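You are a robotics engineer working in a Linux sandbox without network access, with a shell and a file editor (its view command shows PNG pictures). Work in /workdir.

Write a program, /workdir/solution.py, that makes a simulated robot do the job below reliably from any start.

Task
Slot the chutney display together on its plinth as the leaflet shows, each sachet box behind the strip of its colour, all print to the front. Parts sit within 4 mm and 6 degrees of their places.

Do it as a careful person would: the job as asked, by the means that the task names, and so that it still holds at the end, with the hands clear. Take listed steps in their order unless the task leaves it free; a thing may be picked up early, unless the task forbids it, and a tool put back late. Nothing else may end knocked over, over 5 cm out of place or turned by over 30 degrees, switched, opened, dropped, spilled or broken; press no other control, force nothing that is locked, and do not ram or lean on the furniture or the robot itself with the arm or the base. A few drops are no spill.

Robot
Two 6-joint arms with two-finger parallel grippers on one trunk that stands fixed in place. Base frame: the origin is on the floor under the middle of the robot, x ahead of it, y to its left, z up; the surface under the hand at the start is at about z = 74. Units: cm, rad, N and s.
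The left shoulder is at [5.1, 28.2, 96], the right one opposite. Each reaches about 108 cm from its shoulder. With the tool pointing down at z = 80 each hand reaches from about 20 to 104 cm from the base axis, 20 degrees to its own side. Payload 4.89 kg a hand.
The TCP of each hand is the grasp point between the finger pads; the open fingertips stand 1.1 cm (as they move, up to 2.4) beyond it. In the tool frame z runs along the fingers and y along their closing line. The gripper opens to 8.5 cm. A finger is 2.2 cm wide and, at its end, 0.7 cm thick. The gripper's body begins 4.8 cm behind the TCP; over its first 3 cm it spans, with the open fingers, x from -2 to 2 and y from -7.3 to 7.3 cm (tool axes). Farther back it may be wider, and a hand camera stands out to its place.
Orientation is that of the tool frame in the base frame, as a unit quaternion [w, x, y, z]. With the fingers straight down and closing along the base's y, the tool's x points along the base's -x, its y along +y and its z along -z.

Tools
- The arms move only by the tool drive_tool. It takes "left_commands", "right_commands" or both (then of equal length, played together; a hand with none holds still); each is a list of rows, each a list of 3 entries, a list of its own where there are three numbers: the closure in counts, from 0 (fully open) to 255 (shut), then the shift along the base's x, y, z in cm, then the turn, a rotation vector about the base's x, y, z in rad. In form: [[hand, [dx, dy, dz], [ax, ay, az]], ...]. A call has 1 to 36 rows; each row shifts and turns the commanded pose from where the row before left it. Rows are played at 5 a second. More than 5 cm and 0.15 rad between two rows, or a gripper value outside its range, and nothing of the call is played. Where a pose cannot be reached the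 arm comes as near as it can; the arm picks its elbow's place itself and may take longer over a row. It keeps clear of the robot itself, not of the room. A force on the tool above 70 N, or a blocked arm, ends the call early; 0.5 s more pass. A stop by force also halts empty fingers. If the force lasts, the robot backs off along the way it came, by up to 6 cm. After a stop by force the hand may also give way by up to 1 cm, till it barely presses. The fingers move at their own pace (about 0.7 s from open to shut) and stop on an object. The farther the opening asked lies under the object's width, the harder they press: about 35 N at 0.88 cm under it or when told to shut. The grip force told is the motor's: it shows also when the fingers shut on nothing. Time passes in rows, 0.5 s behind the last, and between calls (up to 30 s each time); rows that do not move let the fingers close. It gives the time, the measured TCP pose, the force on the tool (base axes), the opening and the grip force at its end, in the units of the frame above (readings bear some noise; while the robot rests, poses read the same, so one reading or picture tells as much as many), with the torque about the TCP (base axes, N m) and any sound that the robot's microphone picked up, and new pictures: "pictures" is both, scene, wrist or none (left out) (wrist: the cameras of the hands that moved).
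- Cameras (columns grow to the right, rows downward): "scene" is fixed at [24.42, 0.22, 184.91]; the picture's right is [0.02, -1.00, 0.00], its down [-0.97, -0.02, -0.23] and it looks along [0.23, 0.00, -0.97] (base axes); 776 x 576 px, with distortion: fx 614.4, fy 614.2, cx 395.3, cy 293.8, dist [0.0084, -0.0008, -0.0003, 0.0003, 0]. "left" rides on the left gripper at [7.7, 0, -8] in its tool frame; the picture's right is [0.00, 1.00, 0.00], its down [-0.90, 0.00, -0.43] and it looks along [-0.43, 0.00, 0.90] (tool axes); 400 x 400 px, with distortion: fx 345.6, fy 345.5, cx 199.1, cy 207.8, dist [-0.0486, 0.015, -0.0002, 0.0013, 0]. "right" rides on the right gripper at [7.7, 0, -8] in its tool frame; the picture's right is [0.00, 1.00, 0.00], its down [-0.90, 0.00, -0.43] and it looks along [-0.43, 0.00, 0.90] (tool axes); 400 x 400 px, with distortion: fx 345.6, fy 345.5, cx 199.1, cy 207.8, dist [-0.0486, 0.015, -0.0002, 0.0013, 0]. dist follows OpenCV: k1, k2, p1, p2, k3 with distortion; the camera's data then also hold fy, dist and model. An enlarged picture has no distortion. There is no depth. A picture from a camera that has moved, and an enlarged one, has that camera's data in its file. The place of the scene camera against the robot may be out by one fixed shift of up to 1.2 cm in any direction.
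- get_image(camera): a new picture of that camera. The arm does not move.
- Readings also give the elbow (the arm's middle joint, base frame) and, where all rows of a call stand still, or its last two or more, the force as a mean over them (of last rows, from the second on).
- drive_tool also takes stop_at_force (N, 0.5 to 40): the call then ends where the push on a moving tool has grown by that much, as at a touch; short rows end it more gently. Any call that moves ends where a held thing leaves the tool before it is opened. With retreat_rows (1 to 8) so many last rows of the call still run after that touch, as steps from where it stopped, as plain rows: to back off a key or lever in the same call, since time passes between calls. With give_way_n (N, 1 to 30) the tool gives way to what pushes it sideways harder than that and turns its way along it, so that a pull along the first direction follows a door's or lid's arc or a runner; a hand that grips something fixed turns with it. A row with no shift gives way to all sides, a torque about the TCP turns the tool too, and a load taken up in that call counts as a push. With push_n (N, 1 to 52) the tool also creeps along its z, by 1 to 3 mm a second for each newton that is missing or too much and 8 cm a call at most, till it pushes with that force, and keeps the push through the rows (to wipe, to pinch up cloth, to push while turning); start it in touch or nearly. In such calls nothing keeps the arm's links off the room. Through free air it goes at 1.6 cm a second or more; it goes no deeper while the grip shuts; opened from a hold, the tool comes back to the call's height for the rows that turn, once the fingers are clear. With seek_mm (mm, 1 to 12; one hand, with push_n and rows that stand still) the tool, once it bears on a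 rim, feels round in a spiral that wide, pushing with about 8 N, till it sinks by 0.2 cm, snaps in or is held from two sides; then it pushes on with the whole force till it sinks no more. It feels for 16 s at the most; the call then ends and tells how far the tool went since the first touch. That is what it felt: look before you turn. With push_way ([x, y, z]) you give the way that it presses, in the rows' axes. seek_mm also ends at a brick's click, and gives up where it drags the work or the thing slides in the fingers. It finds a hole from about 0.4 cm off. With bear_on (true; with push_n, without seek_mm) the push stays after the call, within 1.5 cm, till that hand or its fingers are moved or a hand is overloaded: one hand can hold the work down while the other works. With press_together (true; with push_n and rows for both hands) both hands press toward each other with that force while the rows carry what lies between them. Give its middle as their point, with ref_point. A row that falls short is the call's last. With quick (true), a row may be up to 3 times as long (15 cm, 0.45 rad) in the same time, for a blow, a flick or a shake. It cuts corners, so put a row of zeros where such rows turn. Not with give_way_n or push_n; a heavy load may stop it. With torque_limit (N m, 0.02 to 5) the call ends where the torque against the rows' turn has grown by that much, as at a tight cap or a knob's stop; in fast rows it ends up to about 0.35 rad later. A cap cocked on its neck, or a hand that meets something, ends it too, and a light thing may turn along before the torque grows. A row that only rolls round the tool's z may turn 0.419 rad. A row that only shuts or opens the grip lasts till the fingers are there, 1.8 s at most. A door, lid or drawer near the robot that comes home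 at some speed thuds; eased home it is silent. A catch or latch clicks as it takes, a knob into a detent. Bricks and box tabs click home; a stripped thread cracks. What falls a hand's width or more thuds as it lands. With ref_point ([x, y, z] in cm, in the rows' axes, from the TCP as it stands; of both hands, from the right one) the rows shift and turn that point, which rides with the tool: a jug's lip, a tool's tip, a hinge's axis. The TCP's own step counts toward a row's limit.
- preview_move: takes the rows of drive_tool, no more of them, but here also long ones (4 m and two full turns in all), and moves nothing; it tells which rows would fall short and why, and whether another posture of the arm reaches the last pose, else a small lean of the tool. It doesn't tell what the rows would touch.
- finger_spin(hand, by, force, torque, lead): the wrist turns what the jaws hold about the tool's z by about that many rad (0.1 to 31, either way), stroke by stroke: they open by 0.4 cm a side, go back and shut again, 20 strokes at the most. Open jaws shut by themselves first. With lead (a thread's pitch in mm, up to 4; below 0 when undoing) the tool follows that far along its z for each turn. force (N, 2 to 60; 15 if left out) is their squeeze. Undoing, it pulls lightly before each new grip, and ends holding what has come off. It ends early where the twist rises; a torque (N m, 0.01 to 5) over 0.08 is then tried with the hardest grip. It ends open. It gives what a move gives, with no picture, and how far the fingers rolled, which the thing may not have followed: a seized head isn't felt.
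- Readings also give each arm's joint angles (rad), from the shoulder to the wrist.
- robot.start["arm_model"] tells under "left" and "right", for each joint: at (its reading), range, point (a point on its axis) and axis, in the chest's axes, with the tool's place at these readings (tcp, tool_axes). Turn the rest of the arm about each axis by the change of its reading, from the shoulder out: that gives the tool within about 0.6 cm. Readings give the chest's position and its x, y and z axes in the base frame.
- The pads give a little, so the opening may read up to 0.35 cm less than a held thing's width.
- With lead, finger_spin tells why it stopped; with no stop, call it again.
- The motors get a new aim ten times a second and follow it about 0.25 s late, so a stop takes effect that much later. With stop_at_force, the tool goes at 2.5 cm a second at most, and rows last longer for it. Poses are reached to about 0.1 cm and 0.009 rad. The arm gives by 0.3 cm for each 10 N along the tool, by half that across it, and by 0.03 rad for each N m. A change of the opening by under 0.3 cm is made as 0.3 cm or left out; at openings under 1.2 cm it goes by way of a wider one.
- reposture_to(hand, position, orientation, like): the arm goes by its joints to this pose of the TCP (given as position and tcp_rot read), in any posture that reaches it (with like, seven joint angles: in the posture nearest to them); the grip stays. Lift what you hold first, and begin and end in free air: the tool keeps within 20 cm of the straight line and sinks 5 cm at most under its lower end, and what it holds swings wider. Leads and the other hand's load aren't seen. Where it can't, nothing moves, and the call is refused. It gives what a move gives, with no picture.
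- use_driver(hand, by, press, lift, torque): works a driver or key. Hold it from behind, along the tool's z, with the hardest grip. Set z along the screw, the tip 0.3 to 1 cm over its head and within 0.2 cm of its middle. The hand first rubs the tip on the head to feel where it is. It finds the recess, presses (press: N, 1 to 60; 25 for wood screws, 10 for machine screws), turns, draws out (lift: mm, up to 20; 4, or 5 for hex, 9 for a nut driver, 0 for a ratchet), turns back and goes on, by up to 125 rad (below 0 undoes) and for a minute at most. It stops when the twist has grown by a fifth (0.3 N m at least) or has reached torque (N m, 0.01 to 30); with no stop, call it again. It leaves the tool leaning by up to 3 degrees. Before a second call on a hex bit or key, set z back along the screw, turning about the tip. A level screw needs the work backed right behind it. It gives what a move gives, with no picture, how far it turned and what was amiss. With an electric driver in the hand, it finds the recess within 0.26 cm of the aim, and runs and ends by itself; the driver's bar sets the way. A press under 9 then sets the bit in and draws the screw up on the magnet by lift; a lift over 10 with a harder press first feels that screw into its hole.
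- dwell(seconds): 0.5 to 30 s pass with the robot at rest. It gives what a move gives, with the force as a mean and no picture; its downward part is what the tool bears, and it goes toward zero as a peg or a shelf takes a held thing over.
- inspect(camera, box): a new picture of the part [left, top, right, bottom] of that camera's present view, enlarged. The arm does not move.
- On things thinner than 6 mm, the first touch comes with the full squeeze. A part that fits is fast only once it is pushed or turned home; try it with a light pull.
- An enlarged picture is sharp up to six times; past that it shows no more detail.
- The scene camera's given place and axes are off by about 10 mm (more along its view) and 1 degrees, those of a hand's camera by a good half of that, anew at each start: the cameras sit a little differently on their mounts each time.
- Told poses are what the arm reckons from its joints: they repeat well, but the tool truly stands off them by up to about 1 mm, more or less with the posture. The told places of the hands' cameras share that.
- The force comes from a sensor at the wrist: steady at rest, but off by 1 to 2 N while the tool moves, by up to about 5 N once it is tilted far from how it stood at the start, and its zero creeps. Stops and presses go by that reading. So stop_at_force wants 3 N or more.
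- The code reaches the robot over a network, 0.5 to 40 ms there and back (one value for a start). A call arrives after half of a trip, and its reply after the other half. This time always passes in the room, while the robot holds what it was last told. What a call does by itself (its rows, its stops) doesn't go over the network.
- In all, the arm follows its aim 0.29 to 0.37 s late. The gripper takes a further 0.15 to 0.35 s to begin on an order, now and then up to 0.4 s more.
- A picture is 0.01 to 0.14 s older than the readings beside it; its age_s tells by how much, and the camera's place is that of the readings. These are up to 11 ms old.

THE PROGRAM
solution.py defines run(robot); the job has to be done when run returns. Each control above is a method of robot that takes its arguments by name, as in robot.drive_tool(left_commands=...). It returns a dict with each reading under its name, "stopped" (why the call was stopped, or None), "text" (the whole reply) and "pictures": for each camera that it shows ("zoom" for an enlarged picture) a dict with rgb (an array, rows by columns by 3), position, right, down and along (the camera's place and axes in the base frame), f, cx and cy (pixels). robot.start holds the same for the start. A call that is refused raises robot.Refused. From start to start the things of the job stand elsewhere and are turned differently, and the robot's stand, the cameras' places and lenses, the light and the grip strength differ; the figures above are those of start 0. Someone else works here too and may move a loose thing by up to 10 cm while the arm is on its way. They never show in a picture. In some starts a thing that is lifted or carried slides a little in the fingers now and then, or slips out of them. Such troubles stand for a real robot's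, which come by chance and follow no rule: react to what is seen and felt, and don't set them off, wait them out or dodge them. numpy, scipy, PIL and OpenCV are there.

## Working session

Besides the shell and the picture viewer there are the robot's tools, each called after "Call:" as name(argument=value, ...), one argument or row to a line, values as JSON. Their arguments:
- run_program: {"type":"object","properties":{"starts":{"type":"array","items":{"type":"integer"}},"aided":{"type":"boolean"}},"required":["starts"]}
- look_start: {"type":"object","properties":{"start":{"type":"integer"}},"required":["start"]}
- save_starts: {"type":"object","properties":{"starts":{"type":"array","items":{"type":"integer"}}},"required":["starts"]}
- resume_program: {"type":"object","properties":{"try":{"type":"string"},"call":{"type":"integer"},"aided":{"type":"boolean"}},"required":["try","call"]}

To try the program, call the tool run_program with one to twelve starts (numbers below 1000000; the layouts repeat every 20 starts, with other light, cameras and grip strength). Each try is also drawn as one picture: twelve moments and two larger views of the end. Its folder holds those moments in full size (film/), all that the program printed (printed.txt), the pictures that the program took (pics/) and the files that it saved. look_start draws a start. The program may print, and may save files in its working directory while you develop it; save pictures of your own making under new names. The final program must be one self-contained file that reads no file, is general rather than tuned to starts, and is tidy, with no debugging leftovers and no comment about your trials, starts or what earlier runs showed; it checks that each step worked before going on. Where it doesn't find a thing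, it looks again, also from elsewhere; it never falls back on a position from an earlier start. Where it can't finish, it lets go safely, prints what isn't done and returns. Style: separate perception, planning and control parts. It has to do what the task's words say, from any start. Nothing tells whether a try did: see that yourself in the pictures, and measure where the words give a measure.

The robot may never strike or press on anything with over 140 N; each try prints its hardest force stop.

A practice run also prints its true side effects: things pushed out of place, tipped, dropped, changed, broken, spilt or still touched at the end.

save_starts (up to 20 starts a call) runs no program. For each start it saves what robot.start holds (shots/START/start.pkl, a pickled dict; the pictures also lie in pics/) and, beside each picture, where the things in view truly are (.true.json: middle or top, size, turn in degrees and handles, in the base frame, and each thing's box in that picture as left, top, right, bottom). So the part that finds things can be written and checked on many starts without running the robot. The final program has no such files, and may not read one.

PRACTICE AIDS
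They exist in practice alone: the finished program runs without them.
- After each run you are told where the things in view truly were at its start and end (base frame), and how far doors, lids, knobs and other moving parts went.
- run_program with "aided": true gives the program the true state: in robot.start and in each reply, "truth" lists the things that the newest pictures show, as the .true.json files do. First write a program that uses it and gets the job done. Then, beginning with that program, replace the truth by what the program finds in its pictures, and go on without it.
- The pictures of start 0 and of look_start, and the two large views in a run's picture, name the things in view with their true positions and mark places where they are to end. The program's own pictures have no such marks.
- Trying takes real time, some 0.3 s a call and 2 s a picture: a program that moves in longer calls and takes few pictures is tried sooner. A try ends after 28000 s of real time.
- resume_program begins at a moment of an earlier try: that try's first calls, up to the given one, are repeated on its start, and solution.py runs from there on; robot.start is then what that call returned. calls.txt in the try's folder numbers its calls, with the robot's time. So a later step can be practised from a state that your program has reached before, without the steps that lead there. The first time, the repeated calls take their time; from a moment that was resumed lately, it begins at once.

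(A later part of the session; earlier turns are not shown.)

View /tmp/o.png

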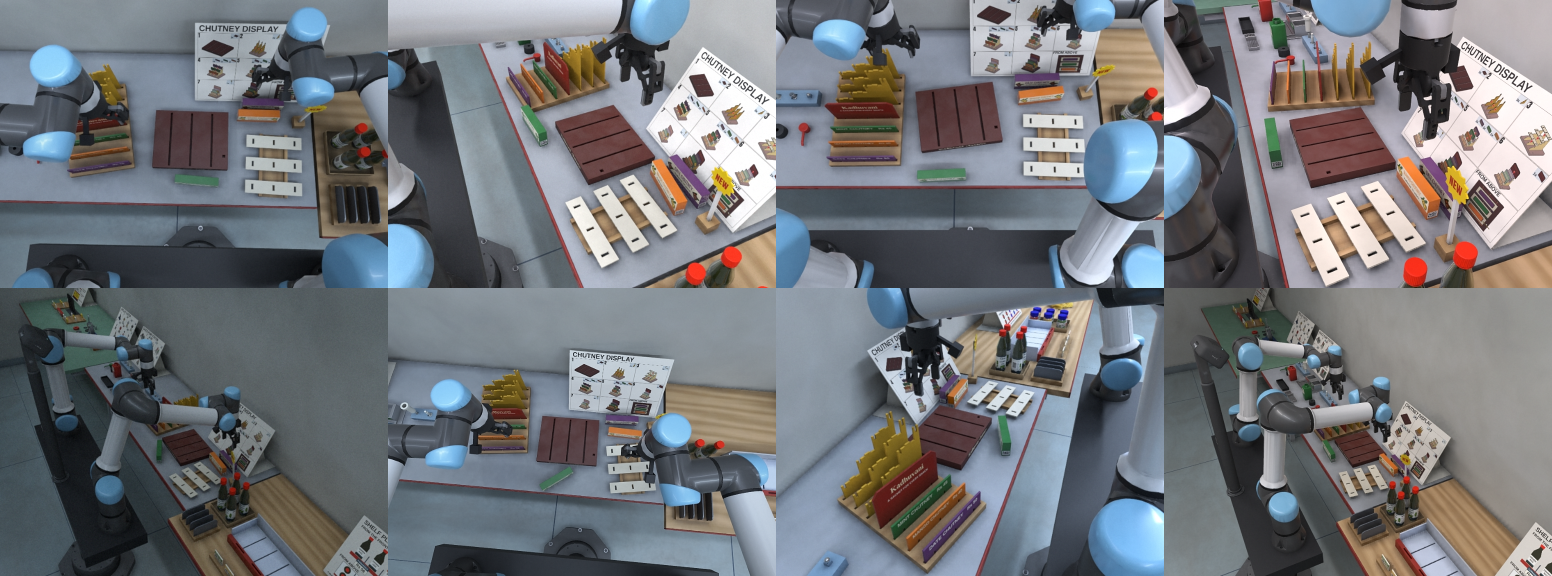

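```bash
cd /workdir; wc -l src/*.py; ls runs | tail -20; cat src/00_head.py src/10_geometry.py src/20_kit.py
```

```text
    20 src/00_head.py
   208 src/10_geometry.py
   159 src/20_kit.py
   557 src/30_perception.py
   181 src/35_fallen.py
   173 src/40_planning.py
   266 src/45_grasps.py
   181 src/50_control.py
   800 src/60_job.py
  2545 total
033_start2
034_start2
035_start2
036_start2
037_start3
038_start24
038_start25
038_start26
038_start27
038_start28
038_start29
039_start26
040_start26
041_start26
042_start30
042_start31
042_start32
042_start33
042_start34
042_start46
"""Slots the chutney display together on its plinth.

The file has these parts:
  geometry    rigid transforms and extruded solids
  kit         the shapes of the parts, and their places as the leaflet shows them
  perception  finding parts in the hand cameras' pictures and fitting their edges
  planning    grasps, viewpoints and routes
  control     the two arms
  job         the leaflet's steps, each of them checked

Lengths are in cm, angles in rad and forces in N. A pose is a 4 x 4 matrix.
"""
import contextlib
import functools
import itertools
from dataclasses import dataclass, replace

import cv2
import numpy as np
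from scipy.spatial.transform import Rotation


# ======================================================================================
# Geometry
# ======================================================================================

UP = np.array([0.0, 0.0, 1.0])


def unit(vector):
    return np.asarray(vector, float) / np.linalg.norm(vector)


def wrap(angle):
    return (angle + np.pi) % (2 * np.pi) - np.pi


def pose(position=(0, 0, 0), turn=(0, 0, 0)):
    """The pose with this position and this rotation vector."""
    T = np.eye(4)
    T[:3, :3] = Rotation.from_rotvec(turn).as_matrix()
    T[:3, 3] = position
    return T


def pose_from_axes(position, x, y, z):
    T = np.eye(4)
    T[:3] = np.column_stack([x, y, z, position])
    return T


def upright(x, y, z, yaw=0.0):
    return pose((x, y, z), (0, 0, yaw))


def inverse(T):
    inv = np.eye(4)
    inv[:3, :3] = T[:3, :3].T
    inv[:3, 3] = -T[:3, :3].T @ T[:3, 3]
    return inv


def apply(T, points):
    return np.asarray(points, float) @ T[:3, :3].T + T[:3, 3]


def turn_of(T):
    return Rotation.from_matrix(T[:3, :3]).as_rotvec()


def yaw_of(T):
    return np.arctan2(T[1, 0], T[0, 0])


def lean_of(T):
    return np.arccos(np.clip(T[2, 2], -1, 1))


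def shifted(T, shift):
    """The pose moved along the base's axes."""
    return pose(shift) @ T


def raised(T, height):
    return shifted(T, height * UP)


def difference(A, B):
    """Shift and turn that lead from pose A to pose B, in A's axes."""
    D = inverse(A) @ B
    return np.r_[D[:3, 3], turn_of(D)]


def rectangle(a0, a1, b0, b1):
    return [(a0, b0), (a1, b0), (a1, b1), (a0, b1)]


class Prism:
    """A flat outline, extruded along one axis from low to high.

    The outline's two coordinates are the other two axes, in their order.
    """

    CELL = 0.04
    SKIN = 0.2  # what is this near to a point does not hide it

    def __init__(self, outline, axis, low, high):
        self.axis, self.low, self.high = axis, low, high
        self.plane = [k for k in range(3) if k != axis]
        ring = np.array(outline, float)
        self.ring = ring if cv2.contourArea(ring.astype(np.float32), oriented=True) > 0 else ring[::-1]
        self.origin = ring.min(0)
        self.lower = self._lift(self.origin, low)
        self.upper = self._lift(ring.max(0), high)
        cells = np.round((ring - self.origin) / self.CELL).astype(np.int32)
        mask = np.zeros(cells.max(0)[::-1] + 1, np.uint8)
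        cv2.fillPoly(mask, [cells], 1)
        self.mask = cv2.erode(mask, np.ones((5, 5), np.uint8), borderValue=0).astype(bool)

    def _lift(self, flat, level):
        point = np.zeros(3)
        point[self.plane] = flat
        point[self.axis] = level
        return point

    def edges(self):
        """Yields each edge's two ends and the outward normals of the faces that meet there."""
        cap = self._lift((0, 0), 1)
        sides = np.roll(self.ring, -1, axis=0) - self.ring
        normals = [self._lift(unit((b, -a)), 0) for a, b in sides]
        for k, (corner, side) in enumerate(zip(self.ring, sides)):
            for level, normal in ((self.low, -cap), (self.high, cap)):
                yield self._lift(corner, level), self._lift(corner + side, level), normal, normals[k]
            yield self._lift(corner, self.low), self._lift(corner, self.high), normals[k - 1], normals[k]

    def patches(self, spacing):
        """Yields patches that tile the surface: the middle of each, and its outward normal times its area."""
        counts = np.ceil((self.upper - self.lower) / spacing)
        cell = (self.upper - self.lower) / counts
        *across, levels = (self.lower[k] + (np.arange(counts[k]) + 0.5) * cell[k] for k in self.plane + [self.axis])
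        for flat in itertools.product(*across):
            if cv2.pointPolygonTest(self.ring.astype(np.float32), flat, False) > 0:
                for level, sign in ((self.low, -1), (self.high, 1)):
                    yield self._lift(flat, level), self._lift((0, 0), sign * cell[self.plane].prod())
        for corner, side in zip(self.ring, np.roll(self.ring, -1, axis=0) - self.ring):
            count = int(np.ceil(np.linalg.norm(side) / spacing))
            area = self._lift((side[1], -side[0]), 0) * cell[self.axis] / count
            for k, level in itertools.product(range(count), levels):
                yield self._lift(corner + side * (k + 0.5) / count, level), area

    def hides(self, points, eye):
        """For each point, whether the solid lies between it and the eye."""
        rays = eye - points
        rays[np.abs(rays) < 1e-9] = 1e-9
        t0 = (self.lower + self.CELL - points) / rays
        t1 = (self.upper - self.CELL - points) / rays
        enter = np.maximum(np.minimum(t0, t1).max(1), self.SKIN / np.linalg.norm(rays, axis=1))
        leave = np.minimum(np.maximum(t0, t1).min(1), 1)
        hidden = leave > enter
        if hidden.any():
            t = enter[hidden, None] + (leave - enter)[hidden, None] * np.linspace(0, 1, 24)
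            along = points[hidden, None] + t[..., None] * rays[hidden, None]
            cells = np.round((along[..., self.plane] - self.origin) / self.CELL).astype(int)
            hidden[hidden] = self.mask[cells[..., 1], cells[..., 0]].any(1)
        return hidden

    def distance(self, points):
        """How far each point lies outside the solid; 0 for points within it."""
        flat, ring = points[:, self.plane], self.ring
        sides = np.roll(ring, -1, axis=0) - ring
        offsets = flat[:, None] - ring
        share = np.clip((offsets * sides).sum(2) / (sides ** 2).sum(1), 0, 1)
        across = np.linalg.norm(offsets - share[..., None] * sides, axis=2).min(1)
        cells = np.clip(np.round((flat - self.origin) / self.CELL).astype(int), 0, np.array(self.mask.shape[::-1]) - 1)
        across[self.mask[cells[:, 1], cells[:, 0]]] = 0
        level = points[:, self.axis]
        return np.hypot(across, np.maximum(0, np.maximum(self.low - level, level - self.high)))


class Shape:
    """Prisms, with points strung along their edges.

    marks are further edges on their faces. paint tells, from x, y and z, where the part surely shows
    its colour, whichever way its print faces; the anchor is such a point near the top. coat tells where
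    it does once that way is known. print_area is the printed rectangle (x and z ranges) of the face towards -y.
    """

    def __init__(self, prisms, spacing=0.5, marks=(), paint=lambda x, y, z: z > -1, coat=None, anchor=None,
                 print_area=None):
        self.prisms, self.paint, self.coat, self.print_area = prisms, paint, coat, print_area
        self.lower = np.min([prism.lower for prism in prisms], axis=0)
        self.upper = np.max([prism.upper for prism in prisms], axis=0)
        self.centre = (self.lower + self.upper) / 2
        self.radius = np.linalg.norm(self.upper - self.centre)
        self.thickness = min((prism.upper - prism.lower).min() for prism in prisms)
        self.corners = np.array(list(itertools.product(*zip(self.lower, self.upper))))
        self.anchor = np.array(anchor or (*self.centre[:2], self.upper[2]), float)
        rows = []
        for a, b, first, second in itertools.chain(marks, *(prism.edges() for prism in prisms)):
            length = np.linalg.norm(b - a)
            if length > 0.3:
                count = max(1, round(length / spacing))
                for k in range(count):
                    rows.append((a + (b - a) * (k + 0.5) / count, (b - a) / length, first, second))
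        self.points, self.tangents, *normals = np.array(rows).transpose(1, 0, 2)
        self.painted = paint(*self.points.T)
        self.normals = np.array(normals)
        self.rims = self.points - 0.15 * self.normals[::-1]  # by each point, one on either face

    def hides(self, points, eye):
        return np.any([prism.hides(points, eye) for prism in self.prisms], axis=0)

    def distance(self, points):
        return np.min([prism.distance(points) for prism in self.prisms], axis=0)


def block(x, y, z):
    """A cuboid, given by its ranges along the three axes."""
    return Prism(rectangle(*x, *y), 2, *z)


def gap(first, at, second, other_at):
    """The least distance between two shapes at these poses."""
    T = inverse(other_at) @ at
    apart = np.linalg.norm(apply(T, first.centre) - second.centre) - first.radius - second.radius
    if apart > 3:
        return apart
    return min(second.distance(apply(T, first.points)).min(), first.distance(apply(inverse(T), second.points)).min())


# ======================================================================================
# The kit
# ======================================================================================
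# A part's frame has its origin in the middle of its foot, x along its length and z up.
# Print faces -y. So in the plinth's frame x runs to the onlooker's right and y to the back.

BOARD = 0.5                      # thickness of ribs, treads, strips and header
SLOT, CHAMFER = 0.6, 0.12        # of the grooves, notches and holes that take them
PLINTH_TOP = 2.5
GROOVE_FLOOR = 0.5
RIB_PLACES = (-7.5, 0.0, 7.5)    # along the plinth's x
STEP_FRONTS = (-9.9, -3.9, 2.1)  # along a rib
STEP_HEIGHTS = (5.9, 10.4, 14.9)
NOTCH_BEHIND, NOTCH_DEPTH = 0.9, 1.5
TAB_BEHIND = 3.6
POST_MIDDLE, POST_TOP, POST_NOTCH_DEPTH = 9.0, 18.9, 2.0
STRIP_SLOT, HEADER_SLOT = 2.1, 2.0
FLAG_HOLE = (12.0, -6.0)
STAND_PITCH = 5.0                # between the slots of the stand in which the boards come
STAND_SLOTS = STAND_PITCH * np.arange(-3, 4)
STAND_TOP = 2.0


def notch(middle, level, depth):
    """A stretch of outline with a notch whose mouth is chamfered; depth is signed."""
    left, right, inner = middle - SLOT / 2, middle + SLOT / 2, level + np.sign(depth) * CHAMFER
    return [(left - CHAMFER, level), (left, inner), (left, level + depth),
            (right, level + depth), (right, inner), (right + CHAMFER, level)]


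def rib_shape():
    outline = [(9.9, 0), (-9.9, 0)]
    for front, height in zip(STEP_FRONTS, STEP_HEIGHTS):
        tab = front + TAB_BEHIND
        outline += [(front, height)] + notch(front + NOTCH_BEHIND, height, -NOTCH_DEPTH)
        outline += [(tab - 0.9, height), (tab - 0.9, height + 0.35), (tab - 0.75, height + 0.5),
                    (tab + 0.75, height + 0.5), (tab + 0.9, height + 0.35), (tab + 0.9, height),
                    (front + 6, height)]
    outline += [(8.1, POST_TOP)] + notch(POST_MIDDLE, POST_TOP, -POST_NOTCH_DEPTH) + [(9.9, POST_TOP)]
    return Shape([Prism(outline, 1, -BOARD / 2, BOARD / 2)], anchor=(4.2, 0, 14.6))


def slotted_shape(height, slot, print_from, corner=0.0):
    outline = [(-10.5, 0)] + [p for x in RIB_PLACES for p in notch(x, 0, slot)] + [(10.5, 0)]
    if corner:
        outline += [(10.5, height - corner), (10.5 - corner, height),
                    (corner - 10.5, height), (-10.5, height - corner)]
    else:
        outline += [(10.5, height), (-10.5, height)]
    return Shape([Prism(outline, 1, -BOARD / 2, BOARD / 2)], print_area=(-8.5, 8.5, print_from, height - 0.7))


def throats(holes, top):
    """The edges that show of chamfered holes in a level face. Each hole is (x, y, width, length)."""
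    rings = [rectangle(x - width / 2, x + width / 2, y - length / 2, y + length / 2) for x, y, width, length in holes]
    return [(np.r_[ring[k - 1], top - CHAMFER], np.r_[ring[k], top - CHAMFER], UP, UP)
            for ring in rings for k in range(4)]


def tread_shape():
    marks = throats([(x, 0, SLOT, 1.9) for x in RIB_PLACES], BOARD)
    return Shape([block((-10, 10), (-2.3, 2.3), (0, BOARD))], marks=marks, anchor=(1.5, 0, BOARD))


def box_shape(depth, height):
    foot, top = 2.8 - height / 2, 2.8 + height / 2
    carton = block((-7.5, 7.5), (-depth / 2, depth / 2), (foot, top))
    return Shape([carton], paint=lambda x, y, z: z > top - 0.1, print_area=(-6.5, 6.5, 2.5, 5.0),
                 coat=lambda x, y, z: (np.abs(x) < 7.45) & ((y > 0.05 - depth / 2) | (z < 1.7)))


def plinth_shape():
    marks = throats([(x, 0, SLOT, 19.9) for x in RIB_PLACES] + [(*FLAG_HOLE, 0.9, 0.9)], PLINTH_TOP)
    return Shape([block((-13.5, 13.5), (-10.8, 10.8), (0, PLINTH_TOP))], 0.7, marks,
                 paint=lambda x, y, z: z > 2, anchor=(2, 0, PLINTH_TOP))


def stand_shape():
    marks = throats([(0, y, 21.2, SLOT) for y in STAND_SLOTS], STAND_TOP)
    return Shape([block((-11.5, 11.5), (-16.5, 16.5), (0, STAND_TOP))], 0.7, marks)


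def flag_shape():
    angles = np.arange(24) * np.pi / 12
    radii = np.where(np.arange(24) % 2, 2.7, 3.4)
    star = np.column_stack([radii * np.sin(angles), 18.0 + radii * np.cos(angles)])
    return Shape([Prism(star, 1, -0.7, -0.4), block((-0.4, 0.4), (-0.4, 0.4), (0, 18.4))],
                 paint=lambda x, y, z: y < -0.41,
                 anchor=(0, -0.55, 20.2), print_area=(-1.8, 1.8, 17.0, 19.0))


PLINTH = plinth_shape()
RIB = rib_shape()
TREAD = tread_shape()
STRIP = slotted_shape(6.0, STRIP_SLOT, print_from=3.0)
HEADER = slotted_shape(13.0, HEADER_SLOT, print_from=7.0, corner=1.5)
BOX = box_shape(2.8, 5.6)
SQUEEZED_BOX, FLATTENED_BOX = box_shape(2.66, 5.6), box_shape(2.8, 5.06)  # the carton gives in the grip
FLAG = flag_shape()
STAND = stand_shape()


@dataclass(frozen=True, eq=False)
class Kind:
    """What is common to parts of one shape, and how they are handled."""
    shape: Shape
    rest: float       # height of its foot over the table where it is stored
    sunk: float       # how much of it a holder or its own shadow hides there
    grip: tuple       # where the fingertips go; a negative x is mirrored to the side away from the camera
    width: float      # between the pads
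    squeeze: float    # how far under that width the fingers are sent
    slack: float      # and how far over it to let go
    entry: float      # how high over its place it may first touch the display
    push: float       # the force at which setting it down is stopped

    def squeeze_across(self, width):
        """The squeeze for a grip of any width. A carton gives the more, the wider the grip."""
        return self.squeeze + (0.16 * (width - self.width) if self.shape is BOX else 0)


RIBS = Kind(RIB, 0.6, 1.5, (3.3, 0, 11.6), BOARD, BOARD, 0.9, 2.0, 12)
TREADS = Kind(TREAD, 1.4, 0.0, (-2.2, 0, -0.4), 4.6, 0.45, 0.9, 0.6, 9)
STRIPS = Kind(STRIP, 0.6, 1.5, (0, 0, 4.55), BOARD, BOARD, 0.9, 3.6, 10)
BOXES = Kind(BOX, 0.0, 0.1, (0, 0, 3.9), 2.8, 0.35, 0.4, 2.3, 5)
HEADERS = Kind(HEADER, 0.6, 1.5, (0, 0, 9.7), BOARD, BOARD, 0.9, 4.0, 10)
FLAGS = Kind(FLAG, 0.55, 2.5, (0, -0.15, 15.8), 1.1, 0.9, 2.2, 2.0, 8)


@dataclass(frozen=True, eq=False)
class Part:
    name: str
    kind: Kind
    colour: str
    place: np.ndarray  # in the plinth's frame

    def looks_like(self, body):
        return body.shape is self.kind.shape and body.colour == self.colour


def leaflet_steps():
    """The parts in the leaflet's order."""
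    tiers = [(name, colour, front, GROOVE_FLOOR + height) for name, colour, front, height
             in zip(("lowest", "middle", "top"), ("orange", "green", "purple"), STEP_FRONTS, STEP_HEIGHTS)]
    parts = [Part(f"{name} rib", RIBS, "gold", upright(x, 0, GROOVE_FLOOR, np.pi / 2))
             for name, x in zip(("left", "middle", "right"), RIB_PLACES)]
    parts += [Part(f"{name} tread", TREADS, "cream", upright(0, y + TAB_BEHIND, z)) for name, _, y, z in tiers]
    parts += [Part(f"{colour} strip", STRIPS, colour, upright(0, y + NOTCH_BEHIND, z - NOTCH_DEPTH - STRIP_SLOT))
              for _, colour, y, z in tiers]
    parts += [Part(f"{colour} box", BOXES, colour, upright(0, y + TAB_BEHIND, z + BOARD)) for _, colour, y, z in tiers]
    header_foot = GROOVE_FLOOR + POST_TOP - POST_NOTCH_DEPTH - HEADER_SLOT
    parts.append(Part("header", HEADERS, "red", upright(0, POST_MIDDLE, header_foot)))
    parts.append(Part("flag", FLAGS, "yellow", upright(*FLAG_HOLE, GROOVE_FLOOR)))
    return parts


PARTS = leaflet_steps()
HALF_TURN = upright(0, 0, 0, np.pi)
```

```bash
cd /workdir; cat src/60_job.py
```

```text
# ======================================================================================
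# The job
# ======================================================================================

TABLE_GUESS = 74.0
FIRST_BACK = 70.0     # the greatest x to which an arm may come till the kit has been seen
BEHIND_PLINTH, BEHIND_KIT = 27.0, 10.0  # and from then on
CLEAR_HEIGHT = 24.0   # over the table: an empty hand travels at least this high
SURVEY_HEIGHT = 40.0
SURVEY_SPOTS = ((44, -5), (36, -32), (36, 30), (54, -40), (56, 30), (26, -5), (26, 26), (70, 34),
                (66, -28), (26, -35), (44, 10), (62, 0), (44, -52), (44, 48))
CALIBRATION_VIEWS = ((0, 25, 42), (0, 2, 34), (-70, 24, 37), (40, 24, 37), (-25, 42, 42))  # heading, slant, distance
HANDOVER_SPOTS = ((46, 0), (54, 0), (38, 0))
HEAVIEST_PART = 3.5
MOST_SLIDE = 3.5      # of a part in the fingers
DRAG_FORCE = 4.0
ATTEMPTS = 8
NUDGES = ((0, 0), (0, 0), (0.12, 0), (-0.12, 0), (0, -0.12), (0, 0.12))

# How far things may be from where they are expected: three shifts and three turns.
PLINTH_PLAY = (0.25, 0.25, 0.15, 0.0005, 0.0005, 0.008)
SEATED_PLAY = {
    RIBS: (0.04, 0.03, 0.02, 0.012, 0.001, 0.002),
    BOXES: (0.15, 0.1, 0.03, 0.002, 0.002, 0.008),
    FLAGS: (0.05, 0.05, 0.03, 0.03, 0.03, 0.04),
    **dict.fromkeys((TREADS, STRIPS, HEADERS), (0.15, 0.1, 0.03, 0.015, 0.002, 0.008)),
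}
UNSEATED_PLAY = (0.4, 0.4, 0.4, 0.04, 0.04, 0.04)
OWN_VIEW_PLAY = (0.02, 0.02, 0.04, 0.0005, 0.0005, 0.0005)
OTHER_VIEW_PLAY = (0.12, 0.12, 0.12, 0.002, 0.002, 0.002)
HANDOVER_PLAY = (0.3, 0.3, 0.3, 0.02, 0.02, 0.02)


class PlinthMoved(Setback):
    """The display is not where it was."""


@dataclass(eq=False)
class Stray:
    """A part that is neither in its holder nor known to be in its place."""
    part: Part
    body: Body        # where it was last known to be
    home: np.ndarray  # where it stood in its holder
    views: list = ()  # those that show it there; none while it is lost


class Job:
    """What is known of the table, and the steps that build the display."""

    def __init__(self, robot):
        readings = dict(robot.start)
        self.left, self.right = (Arm(robot, readings, name) for name in ("left", "right"))
        self.plinth = self.stand = self.sides = None
        self.back = FIRST_BACK
        self.loose, self.strays = [], []
        self.placed, self.homes = {}, {}
        self.setbacks, self.tried = 0, []  # with the present part

    # ---- What stands where ----

    @property
    def table(self):
        return self.plinth.pose[2, 3] if self.plinth else TABLE_GUESS

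    @property
    def display(self):
        return ([self.plinth] if self.plinth else []) + list(self.placed.values())

    @property
    def scene(self):
        return self.display + self.loose + [stray.body for stray in self.strays if stray.views]

    @property
    def floor(self):
        """The height under which a looking hand does not go."""
        return max([self.table + CLEAR_HEIGHT] + [body.corners[:, 2].max() + 2 for body in self.scene])

    def loose_like(self, part):
        return list(filter(part.looks_like, self.loose))

    def site(self, body):
        """The room for a hand that works on the body."""
        others = [other for other in self.scene + [self.stand] if other and other is not body]
        return Site(self.table, self.sides, self.back, nearest_first(others, body.centre))

    def near(self, body):
        """The loose body and its neighbours."""
        return [other for other in self.loose if np.linalg.norm(other.centre - body.centre) < 9]

    def missing(self):
        """For each sort of part that is still needed but not located, one such part and their number."""
        needed = {}
        for part in PARTS:
            if part not in self.placed:
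                needed.setdefault((part.kind, part.colour), []).append(part)
        known = self.loose + [stray.body for stray in self.strays]
        counts = [(parts[0], len(parts) - sum(map(parts[0].looks_like, known))) for parts in needed.values()]
        return [(part, count) for part, count in counts if count > 0]

    def rib_offsets(self, part):
        """How far each rib is out, through its lean and its play, where the part meets it."""
        _, y, z = part.place[:3, 3]
        points = [np.array([x, y, z + part.kind.entry]) for x in RIB_PLACES]
        return np.array([apply(self.placed[rib].chain[1].T @ inverse(rib.place), point) - point
                         for rib, point in zip(PARTS, points)])

    def place_of(self, part):
        """Where the part belongs now: what the ribs carry goes with them."""
        if part.kind in (RIBS, FLAGS):
            return self.plinth.pose @ part.place
        offsets = self.rib_offsets(part)
        return self.plinth.pose @ shifted(part.place, (offsets.min(0) + offsets.max(0)) * (0.5, 0.5, 0))

    # ---- Getting about ----

    def other(self, arm):
        return self.right if arm is self.left else self.left

    def path_to(self, arm, goal):
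        top = highest_near(arm.aim[:3, 3], goal[:3, 3], 12, self.scene)
        lowest = swept(hand_points(0), arm.aim, goal)[:, 2].min()
        return route(arm.aim, goal, max(self.table + CLEAR_HEIGHT, top + 2) + 0.6 - lowest)

    def travel(self, arm, goals):
        """Takes an empty hand to the first of the poses that it can reach and that has room behind it."""
        for goal in goals:
            if reach_ahead(goal, FULLY_OPEN) > self.back:
                continue
            if np.all(np.abs(difference(goal, arm.aim)) < (0.15,) * 3 + (0.015,) * 3):
                return
            self.make_room(self.other(arm), goal, 19)
            path = self.path_to(arm, goal)
            if arm.can_reach(path):
                return arm.go(path)
        raise OutOfReach(f"the {arm.name} arm could not reach")

    def descend(self, arm, goal):
        """Takes an empty hand to over the goal, and down to it with care."""
        self.make_room(self.other(arm), goal)
        arm.go(self.path_to(arm, goal)[:2])
        if not arm.move([goal], APPROACH, guard=6):
            raise Setback("the hand touched something on its way down")

    def arms_for(self, spot):
        """Both arms, the one on the spot's side first."""
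        beside = spot[1] - self.plinth.centre[1]
        left = spot[1] > 5 if abs(beside) < 17 else beside > 0
        return (self.left, self.right) if left else (self.right, self.left)

    def park(self, arm):
        arm.go(self.path_to(arm, tool_pose((42, 46 * arm.side, self.table + SURVEY_HEIGHT))))

    def make_room(self, arm, spot, distance=34):
        """Parks an empty hand that is near the spot or beyond it."""
        offset = arm.aim[:2, 3] - spot[:2, 3]
        if not arm.load and (np.linalg.norm(offset) < distance or offset[1] * arm.side < 0):
            self.park(arm)

    def look(self, arm, points=None):
        other = self.other(arm)
        screens = [arm.outline(), other.outline(), Body(CAMERA, None, Joint(other.pose))]
        return View(arm.picture(points), arm.mount, screens, arm.tint)

    def survey_views(self):
        """Yields views of the table from one spot after the other."""
        for x, y in SURVEY_SPOTS:
            arm = self.left if y > 0 else self.right
            goal = tool_pose((min(x, self.back - 10), y, self.table + SURVEY_HEIGHT))
            self.make_room(self.other(arm), goal, 28)
            if arm.can_reach(self.path_to(arm, goal)):
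                self.travel(arm, [goal])
                arm.set_opening(FULLY_OPEN)
                yield self.look(arm)

    def views_round(self, spot):
        """Views of a spot on the table from all round."""
        arm, other = self.arms_for(spot)
        self.make_room(other, pose(spot), 45)
        arm.set_opening(FULLY_OPEN)
        views = []
        for heading in np.radians((-120, -60, 0, 60, 120)):
            with contextlib.suppress(OutOfReach):
                self.travel(arm, [viewpoint(spot + 3 * UP, heading, np.radians(slant), 42, self.floor)
                                  for slant in (30, 18)])
                views.append(self.look(arm))
        return views

    # ---- Finding things ----

    def set_up(self):
        """Finds the plinth and calibrates both hand cameras on it."""
        for arm in (self.left, self.right):
            self.travel(arm, [tool_pose((44, 22 * arm.side, self.table + SURVEY_HEIGHT))])
        for view in self.survey_views():
            self.plinth = find_plinth(view, TABLE_GUESS)
            if self.plinth:
                self.back = self.plinth.centre[0] + BEHIND_PLINTH
                if all(self.calibrate(arm) for arm in (self.right, self.left)):
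                    return
            self.plinth, self.back = None, FIRST_BACK
        raise Setback("the plinth was not found")

    def calibrate(self, arm):
        self.make_room(self.other(arm), self.plinth.pose, 45)
        views = []
        for heading, slant, distance in CALIBRATION_VIEWS:
            target = apply(self.plinth.pose, (0, 0, PLINTH_TOP))
            self.travel(arm, [viewpoint(target, np.radians(heading * arm.side + turn), np.radians(slant), distance,
                                        self.floor) for turn in (0, 20, -20, 45, -45)])
            views.append(self.look(arm))
        self.travel(arm, [tool_pose(self.plinth.pose[:3, 3] + (3, 0, PLINTH_TOP + 6))])
        views.append(self.look(arm))
        arm.mount.T = np.eye(4)
        arm.tint = np.median([view.tint for view in views], axis=0)
        ok = calibrate(views, arm.mount, self.plinth)  #DEV
        log("calibrated", arm.name, ok, difference(np.eye(4), arm.mount.T), show(self.plinth)); return ok  #DEV
        return calibrate(views, arm.mount, self.plinth)

    def search(self, view):
        """Adds the missing parts that the view shows to the loose ones."""
        self.loose += find(view, self.missing(), self.table, self.scene)
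        log("search: missing", [(p.name, n) for p, n in self.missing()])  #DEV

    def survey(self, part=None):
        """Looks over the table till this part, or else every part, is located."""
        for view in self.survey_views():
            self.search(view)
            if not self.missing() or (part and self.loose_like(part)):
                return

    def resurvey(self, spot):
        """Forgets the loose parts round a spot and finds them anew. Those that no longer stand count as strays."""
        forgotten = [body for body in self.loose if np.linalg.norm(body.centre - spot) < 32]
        self.loose = [body for body in self.loose if body not in forgotten]
        self.survey()
        for part, count in self.missing():
            for body in nearest_first(filter(part.looks_like, forgotten), spot)[:count]:
                self.strays.append(Stray(part, body, body.pose))

    def mislaid(self, part, body):
        """The setback for a loose body that is not as it was seen. After an earlier setback it counts as a stray."""
        if self.setbacks:
            self.loose.remove(body)
            self.strays.append(Stray(part, body, body.pose))
        self.resurvey(body.centre)
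        return Setback("it was no longer where it had been seen")

    def inspect(self, arm, part, body):
        """Looks at a loose part afresh, measures it and reads which way its print faces. Returns the view.

        After repeated setbacks it looks from elsewhere.
        """
        arm.set_opening(FULLY_OPEN)
        self.make_room(self.other(arm), body.pose)
        goals = inspection_poses(body, self.floor)
        self.travel(arm, goals[self.setbacks // 2:] + goals)
        near = self.near(body)
        view = self.look(arm, np.vstack([other.corners for other in near]))
        found = refit([view], near, self.scene, (12, 8, 5, 3, 2))
        log("inspect", show(body), body in found, len(found), len(near))  #DEV
        if body not in found:
            raise self.mislaid(part, body)
        if body.shape.print_area and not face_print_forward(view, body, self.scene):
            raise Setback("its print could not be made out")
        return view

    def leads(self, stray):
        """Yields spots where a stray part may lie: under where it was last, then wherever its colour shows."""
        yield stray.body.centre
        for view in self.survey_views():
            spots = [spot for spot in patches_of(view, stray.part.colour, self.scene, self.table) if spot[0] < self.back]
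            yield from sorted(spots, key=lambda spot: np.linalg.norm(spot - stray.body.centre))

    def relocate(self, stray, spot, again=True):
        """Looks for a stray part from all round a spot, and again from round the part if it lies well off that."""
        spot = np.r_[spot[:2], self.table]
        views = self.views_round(spot)
        if len(views) < 2:
            return
        if stray.part.kind in (RIBS, STRIPS, HEADERS):
            self.stand = find_stand(views, stray.home, self.table, self.scene) or self.stand
        obstacles = self.site(stray.body).obstacles
        keep("locate", stray.part, stray.body.pose, views, obstacles, spot, _TRUTH)  #DEV
        body = locate(views, stray.part, stray.body.pose, obstacles, spot)
        log("LOCATED", stray.part.name, body and show(body), body and truth_error(self, body))  #DEV
        if body is None:
            return
        stray.body = body
        if again and np.linalg.norm((body.centre - spot)[:2]) > 12:
            return self.relocate(stray, body.centre, again=False)
        stray.views = views
        near = [other for other in self.loose if np.linalg.norm(other.centre - body.centre) < 16]
        for other in near:
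            other.chain[0].loosen(lies_loose(other.shape))
        matches = fit(views, near + [body], obstacles, (7, 5, 3, 2))
        dump("relocate", views[::2], matches)  #DEV

    def seek(self, stray):
        """Finds out how a stray part lies. One that has landed in its place is added to the display."""
        stray.views, searched = [], []
        for spot in self.leads(stray):
            if all(np.linalg.norm((spot - other)[:2]) > 12 for other in searched):
                searched.append(spot)
                self.relocate(stray, spot)
            if stray.views or len(searched) == ATTEMPTS:
                break
        miss = difference(self.place_of(stray.part), stray.body.pose)
        if stray.views and np.linalg.norm(miss[:3]) < 1 and np.linalg.norm(miss[3:]) < 0.12:
            watcher, other = self.arms_for(stray.body.centre)
            self.watch(watcher, stray.part)
            views, stray.views = stray.views, []
            if not self.accept(other, stray):
                stray.views = views

    def follow_plinth(self):
        """Finds the display again after it has been moved."""
        for view in self.survey_views():
            if follow_display(view, self.display):
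                return
        raise Setback("the plinth was not found again")

    # ---- Picking up ----

< truncated lines 326-511 >
...     watcher, body = self.other(arm), arm.load.body
        joint, before, expected = body.chain[1], body.chain[1].T, body.pose
        watcher.set_opening(FULLY_OPEN)
        with contextlib.suppress(OutOfReach):
            self.travel(watcher, watching_poses(watcher.side, arm.load.part, expected, -np.pi / 2, self.floor))
            views = [self.look(watcher), self.look(arm)]
            follow_slide(views, body, self.scene)
            dump("hold", views, [Matches(v, body, self.scene, 2) for v in views]); log("   hold", pose6(joint.T), truth_error(self, body))  #DEV
        if same_spot(body.shape, expected, body.pose, 0.4):
            joint.T = before

    def put_down(self, arm, spots):
        """Sets the load into its holder at the first of these poses near by that takes it."""
        load, kind = arm.load, arm.load.part.kind
        for spot, aside in itertools.product(spots, (0, 0.15, -0.15)):
            hover, *way = (spot @ pose((0, aside, 0)) @ stage for stage in way_home(kind))
            tool = hover @ inverse(load.in_hand)
            arm.move(route(arm.aim, tool, tool[2, 3] + MOST_SLIDE), APPROACH, guard=20)
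            arm.check_load()
            tool = inverse(hover) @ arm.carrying(load.in_hand, hover)
            arm.move([T @ tool for T in way], CREEP, guard=kind.push)
            arm.check_load()
            log("put down", aside, pose6(inverse(spot) @ load.body.pose), arm.force)  #DEV
            if not same_spot(kind.shape, spot, load.body.pose, 0.7):
                self.check_hold(arm)
            if same_spot(kind.shape, spot, load.body.pose, 0.7):
                arm.release()
                self.loose.append(stored(load.part, spot))
                return
        self.let_go(arm)

    def put_back(self, arm):
        """Takes the load back to its holder or, if it is held any way, to where it lay."""
        load = arm.load
        arm.check_load()
        if fit_to_set(load.grasp, load.home):
            self.carry(arm, raised(load.home, load.part.kind.sunk + 3))
            self.put_down(arm, [load.home])
        else:
            self.carry(arm, raised(load.origin, 2))

    def make_way(self, arm, strip):
        """Moves the header one slot away from a strip in the stand if it leaves the hand no room there."""
        header = next(part for part in PARTS if part.kind is HEADERS)
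        for body in [body for body in filter(header.looks_like, self.scene) if crowds(body, strip)]:
            if body in self.loose:
                self.pick(arm, header, body)
                mishap(self, arm, "carry", [raised(arm.aim, 2)] * 2)  #DEV
            else:
                arm = self.rescue(header, next(stray for stray in self.strays if stray.body is body))
                self.carry(arm, raised(arm.load.home, 5))
            home = arm.load.home
            away = home[:3, 1] * np.sign(home[:3, 1] @ (home[:3, 3] - strip.centre))
            self.put_down(arm, [shifted(home, STAND_PITCH * away), home])
            if not self.loose_like(header):
                raise Setback("the header did not go into another slot of the stand")

    # ---- Setting down ----

    def posts(self, arm, part):
        return watching_poses(arm.side, part, self.place_of(part), yaw_of(self.plinth.pose), self.floor)

    def watch(self, arm, part, skip=0):
        """Sends the free arm to where it sees the part's place, leaving out the first few such posts."""
        arm.set_opening(FULLY_OPEN)
        self.travel(arm, self.posts(arm, part)[skip:])

    def measure(self, arm, part, body):
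        """Fits the display and a body by its place to both cameras' views. Returns whether the body is borne out.

        Where it is not, the other arm looks again from elsewhere.
        """
        watcher, plinth, joint = self.other(arm), self.plinth.chain[0], body.chain[1]
        expected = plinth.T, joint.T
        display_seen = False
        for skip in range(3):
            if skip:
                self.watch(watcher, part, skip)
            views = [self.look(watcher, np.vstack([body.corners, self.plinth.corners])), self.look(arm)]
            for view, play in zip(views, (OTHER_VIEW_PLAY, OWN_VIEW_PLAY)):
                view.chain[0].loosen(play)
            plinth.loosen(PLINTH_PLAY)
            keep("measure", views, body, self.display, self.scene, _TRUTH)  #DEV
            matches = fit_with_display(views, body, self.display, self.scene)
            dump("measure", views, matches); log("   support", ["%.2f/%d" % support(matches, b, view=v) for b in (body, self.plinth) for v in views], "slip", pose6(inverse(joint.prior) @ joint.T), "plinth", pose6(inverse(plinth.prior) @ plinth.T), "view", pose6(inverse(views[0].chain[0].prior) @ views[0].chain[0].T)[:22])  #DEV
            log("   display %.2f" % support(matches, *self.display, view=views[0])[0], "cover %.2f" % coverage(views[0], body, self.scene), truth_error(self, body), "print", body.shape.print_area and print_share(views[0], body, self.scene))  #DEV
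            if support(matches, *self.display, view=views[0])[0] > 0.55:
                display_seen = True
                if confirmed(views[:1], matches, body, self.scene):
                    return True
            plinth.T, joint.T = expected
            log("NOTE not borne out")  #DEV
        if not display_seen:
            raise PlinthMoved("the plinth was no longer where it had been")
        return False

    def measure_load(self, arm):
        arm.check_load()
        if not self.measure(arm, arm.load.part, arm.load.body):
            raise Setback("it could not be made out in the hand")

    def line_up(self, arm, nudge):
        """Corrects the load's pose till it hovers over its place. Returns the tool's poses for the way in."""
        part, body = arm.load.part, arm.load.body
        for _ in range(5):
            self.measure_load(arm)
            way = [self.place_of(part) @ pose((*nudge, 0)) @ stage for stage in way_in(part.kind)]
            hover = way[0]
            miss = difference(hover, body.pose)
            log("line up", part.name, pose6(inverse(hover) @ body.pose), "ribs", self.rib_offsets(part)[:, 0] if part.kind not in (RIBS, FLAGS) else "")  #DEV
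            tool = hover @ inverse(arm.load.in_hand)
            arm.move(up_and_over(arm.aim, tool), APPROACH, guard=6)
            if np.linalg.norm(miss[:3]) < 0.5 and np.linalg.norm(miss[3:]) < 0.025:
                tool = arm.carrying(arm.load.in_hand, hover)
                return [stage @ inverse(hover) @ tool for stage in way]
        raise Setback("it could not be lined up with its place")

    def seat(self, arm):
        """Lowers the load into its place, trying again where it catches."""
        part, body = arm.load.part, arm.load.body
        kind = part.kind
        for nudge in NUDGES:
            hover, near, *way = self.line_up(arm, nudge)
            level = way[-1][2, 3] + 0.4
            if arm.move([hover, near], APPROACH, guard=6):
                arm.move(way, CREEP, guard=kind.push)
                log("lowered", part.name, "%.2f" % (arm.pose[2, 3] - level + 0.3), arm.readings[f"{arm.name}_contact_force"], arm.readings[f"{arm.name}_wrist_torque"])  #DEV
                if kind in (HEADERS, FLAGS) and arm.pose[2, 3] > level and arm.holding:
                    arm.feel_in(kind.push)
            arm.check_load()
            if arm.pose[2, 3] < level and self.measure(arm, part, body):
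                log("seated?", pose6(inverse(self.place_of(part)) @ body.pose))  #DEV
                if sits(body, self.place_of(part)):
                    return
            log("NOTE again")  #DEV
            arm.move([raised(arm.aim, hover[2, 3] - arm.aim[2, 3])], APPROACH, guard=25)
        raise Setback("it would not go into its place")

    def standing(self, part):
        """A body for the part as it stands on its own, about at its place."""
        play = SEATED_PLAY[FLAGS] if part.kind is FLAGS else UNSEATED_PLAY
        return Body(part.kind.shape, part.colour, self.plinth.chain[0], Joint(part.place, play))

    def settle_flag(self, arm):
        """Leans the seated flag lightly on a side wall of its hole, and does so again if it then tips farther."""
        load = arm.load
        for chances in (2, 1, 0):
            goal = self.place_of(load.part) @ pose((0, -0.1, 0), (-0.005, 0.016, 0))
            arm.move([raised(arm.aim, 0.3), raised(goal, 0.4) @ inverse(arm.load.in_hand)], CREEP, guard=6)
            arm.move([arm.carrying(arm.load.in_hand, goal)], CREEP, guard=4)
            log("stood up", pose6(inverse(self.place_of(arm.load.part)) @ arm.pose @ arm.load.in_hand), arm.force, arm.readings[f"{arm.name}_wrist_torque"])  #DEV
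            arm.set_opening(FLAGS.width + FLAGS.slack)
            arm.wait(4)
            flag = self.standing(load.part)
            seen = self.measure(arm, load.part, flag)
            log("free", seen, pose6(inverse(self.place_of(load.part)) @ flag.pose))  #DEV
            if not (chances and seen) or lean_of(flag.pose) < np.radians(1.9):
                return
            arm.move([flag.pose @ load.grasp.grip], CREEP, guard=4)
            arm.grip(load.part, load.grasp, load.home)
            self.measure_load(arm)

    def accept(self, arm, stray):
        """Adds a part to the display if it sits in its place on its own. Returns whether it does."""
        part, body = stray.part, self.standing(stray.part)
        seen = self.measure(arm, part, body)
        log("PLACED", part.name, seen, pose6(inverse(self.place_of(part)) @ body.pose))  #DEV
        if not seen or not sits(body, self.place_of(part)):
            return False
        body.chain[1].spread = np.array(SEATED_PLAY[part.kind])
        self.placed[part], self.homes[part] = body, stray.home
        self.strays.remove(stray)
        return True

    def review(self):
        """Looks the display over from both sides. Parts that have left their places count as strays."""
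        corners = np.vstack([body.corners for body in self.display])
        views = []
        for arm in (self.left, self.right):
            self.watch(arm, PARTS[-3])
            views.append(self.look(arm, corners))
            views[-1].chain[0].loosen(OTHER_VIEW_PLAY)
        self.plinth.chain[0].loosen(PLINTH_PLAY)
        matches = fit(views, self.display, self.scene, (7, 5, 3, 2))
        dump("review", views, matches)  #DEV
        for part, body in list(self.placed.items()):
            log("   review", part.name, "%.2f/%d" % support(matches, body), pose6(inverse(self.place_of(part)) @ body.pose), sits(body, self.place_of(part)))  #DEV
            in_place = support(matches, body)[0] > 0.5 and sits(body, self.place_of(part))
            if part.kind not in (RIBS, TREADS) and not in_place:
                del self.placed[part]
                self.strays.append(Stray(part, Body(body.shape, body.colour, Joint(body.pose)), self.homes[part]))

    # ---- The whole ----

    def take(self, part, swap_arms):
        """Takes a part of this sort, a stray one before any other. Returns the arm that holds it."""
        for stray in self.strays:
            if stray.views and part.looks_like(stray.body):
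                return self.rescue(part, stray)
        body = self.choose(part)
        arm, watcher = self.arms_for(body.centre)[::-1 if swap_arms else 1]
        if part.kind is STRIPS:
            self.make_way(arm, body)
        if np.linalg.norm(self.posts(watcher, part)[0][:2, 3] - body.centre[:2]) > 36:
            self.watch(watcher, part)
        self.pick(arm, part, body)
        return arm

    def install(self, part, swap_arms):
        checkpoint(self, part.name)  #DEV
        for stray in list(self.strays):
            if not stray.views or part.looks_like(stray.body):
                self.seek(stray)
        if part in self.placed:
            return
        arm = self.take(part, swap_arms)
        self.carry(arm, self.place_of(part) @ way_in(part.kind)[0])
        self.watch(self.other(arm), part)
        self.seat(arm)
        if part.kind is FLAGS:
            self.settle_flag(arm)
        if not self.accept(arm, self.let_go(arm)):
            raise Setback("it did not sit in its place after letting go")

    def get_clear(self, arm):
        """Raises an empty hand out of the work. Where the robot itself is in the way, it edges away from that."""
        for _ in range(ATTEMPTS):
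            if arm.move([raised(arm.aim, max(self.floor + 3 - arm.aim[2, 3], 0))], CARRY, guard=10):
                return
            arm.move([shifted(arm.aim, (1.5, 1.5 * arm.side, 0.5))], APPROACH, guard=6)

    def recover(self):
        """Leaves both hands empty and clear of the work. What cannot be put back is lowered till it touches."""
        for arm in (self.left, self.right):
            if not arm.load and arm.aim[2, 3] < self.floor - 2:
                arm.move([backed(arm.aim, 6)], APPROACH, guard=8)
            if arm.load:
                with contextlib.suppress(Setback):
                    self.put_back(arm)
            if arm.load and arm.holding:
                arm.move([raised(arm.aim, self.table - arm.load.body.corners[:, 2].min())], APPROACH, guard=4)
            if arm.load:
                self.let_go(arm)
            self.get_clear(arm)

    def persist(self, part):
        """Installs the part, starting afresh after each setback."""
        self.setbacks, self.tried, swap_arms = 0, [], False
        while part not in self.placed:
            try:
                self.install(part, swap_arms)
            except Setback as setback:
                log("SETBACK", part.name, setback)  #DEV
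                trouble(self, part, setback)  #DEV
                self.setbacks += 1
                self.recover()
                if self.setbacks == ATTEMPTS:
                    raise Setback(f"the {part.name} failed, as {setback}")
                if isinstance(setback, PlinthMoved):
                    self.follow_plinth()
                swap_arms ^= isinstance(setback, OutOfReach)

    def take_stock(self):
        """Finds the plinth and the parts, and notes how far they spread."""
        self.set_up()
        self.survey()
        x, y, _ = np.vstack([body.corners for body in self.scene]).T
        self.sides, self.back = (y.min() - 3, y.max() + 3), max(self.back, x.max() + BEHIND_KIT)

    def build(self):
        """Installs all parts, and again those that a last look finds out of place."""
        for part in PARTS:
            self.persist(part)
        self.review()
        for part in PARTS:
            self.persist(part)


def run(robot):
    job = Job(robot)
    try:
        job.take_stock()
        job.build()
        print("The display is built.")
    except Setback as setback:
        print(f"Stopped: {setback}.")
        print("Not in place:", ", ".join(part.name for part in PARTS if part not in job.placed))
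    for arm in (job.left, job.right):
        with contextlib.suppress(Setback):
            job.park(arm)
```

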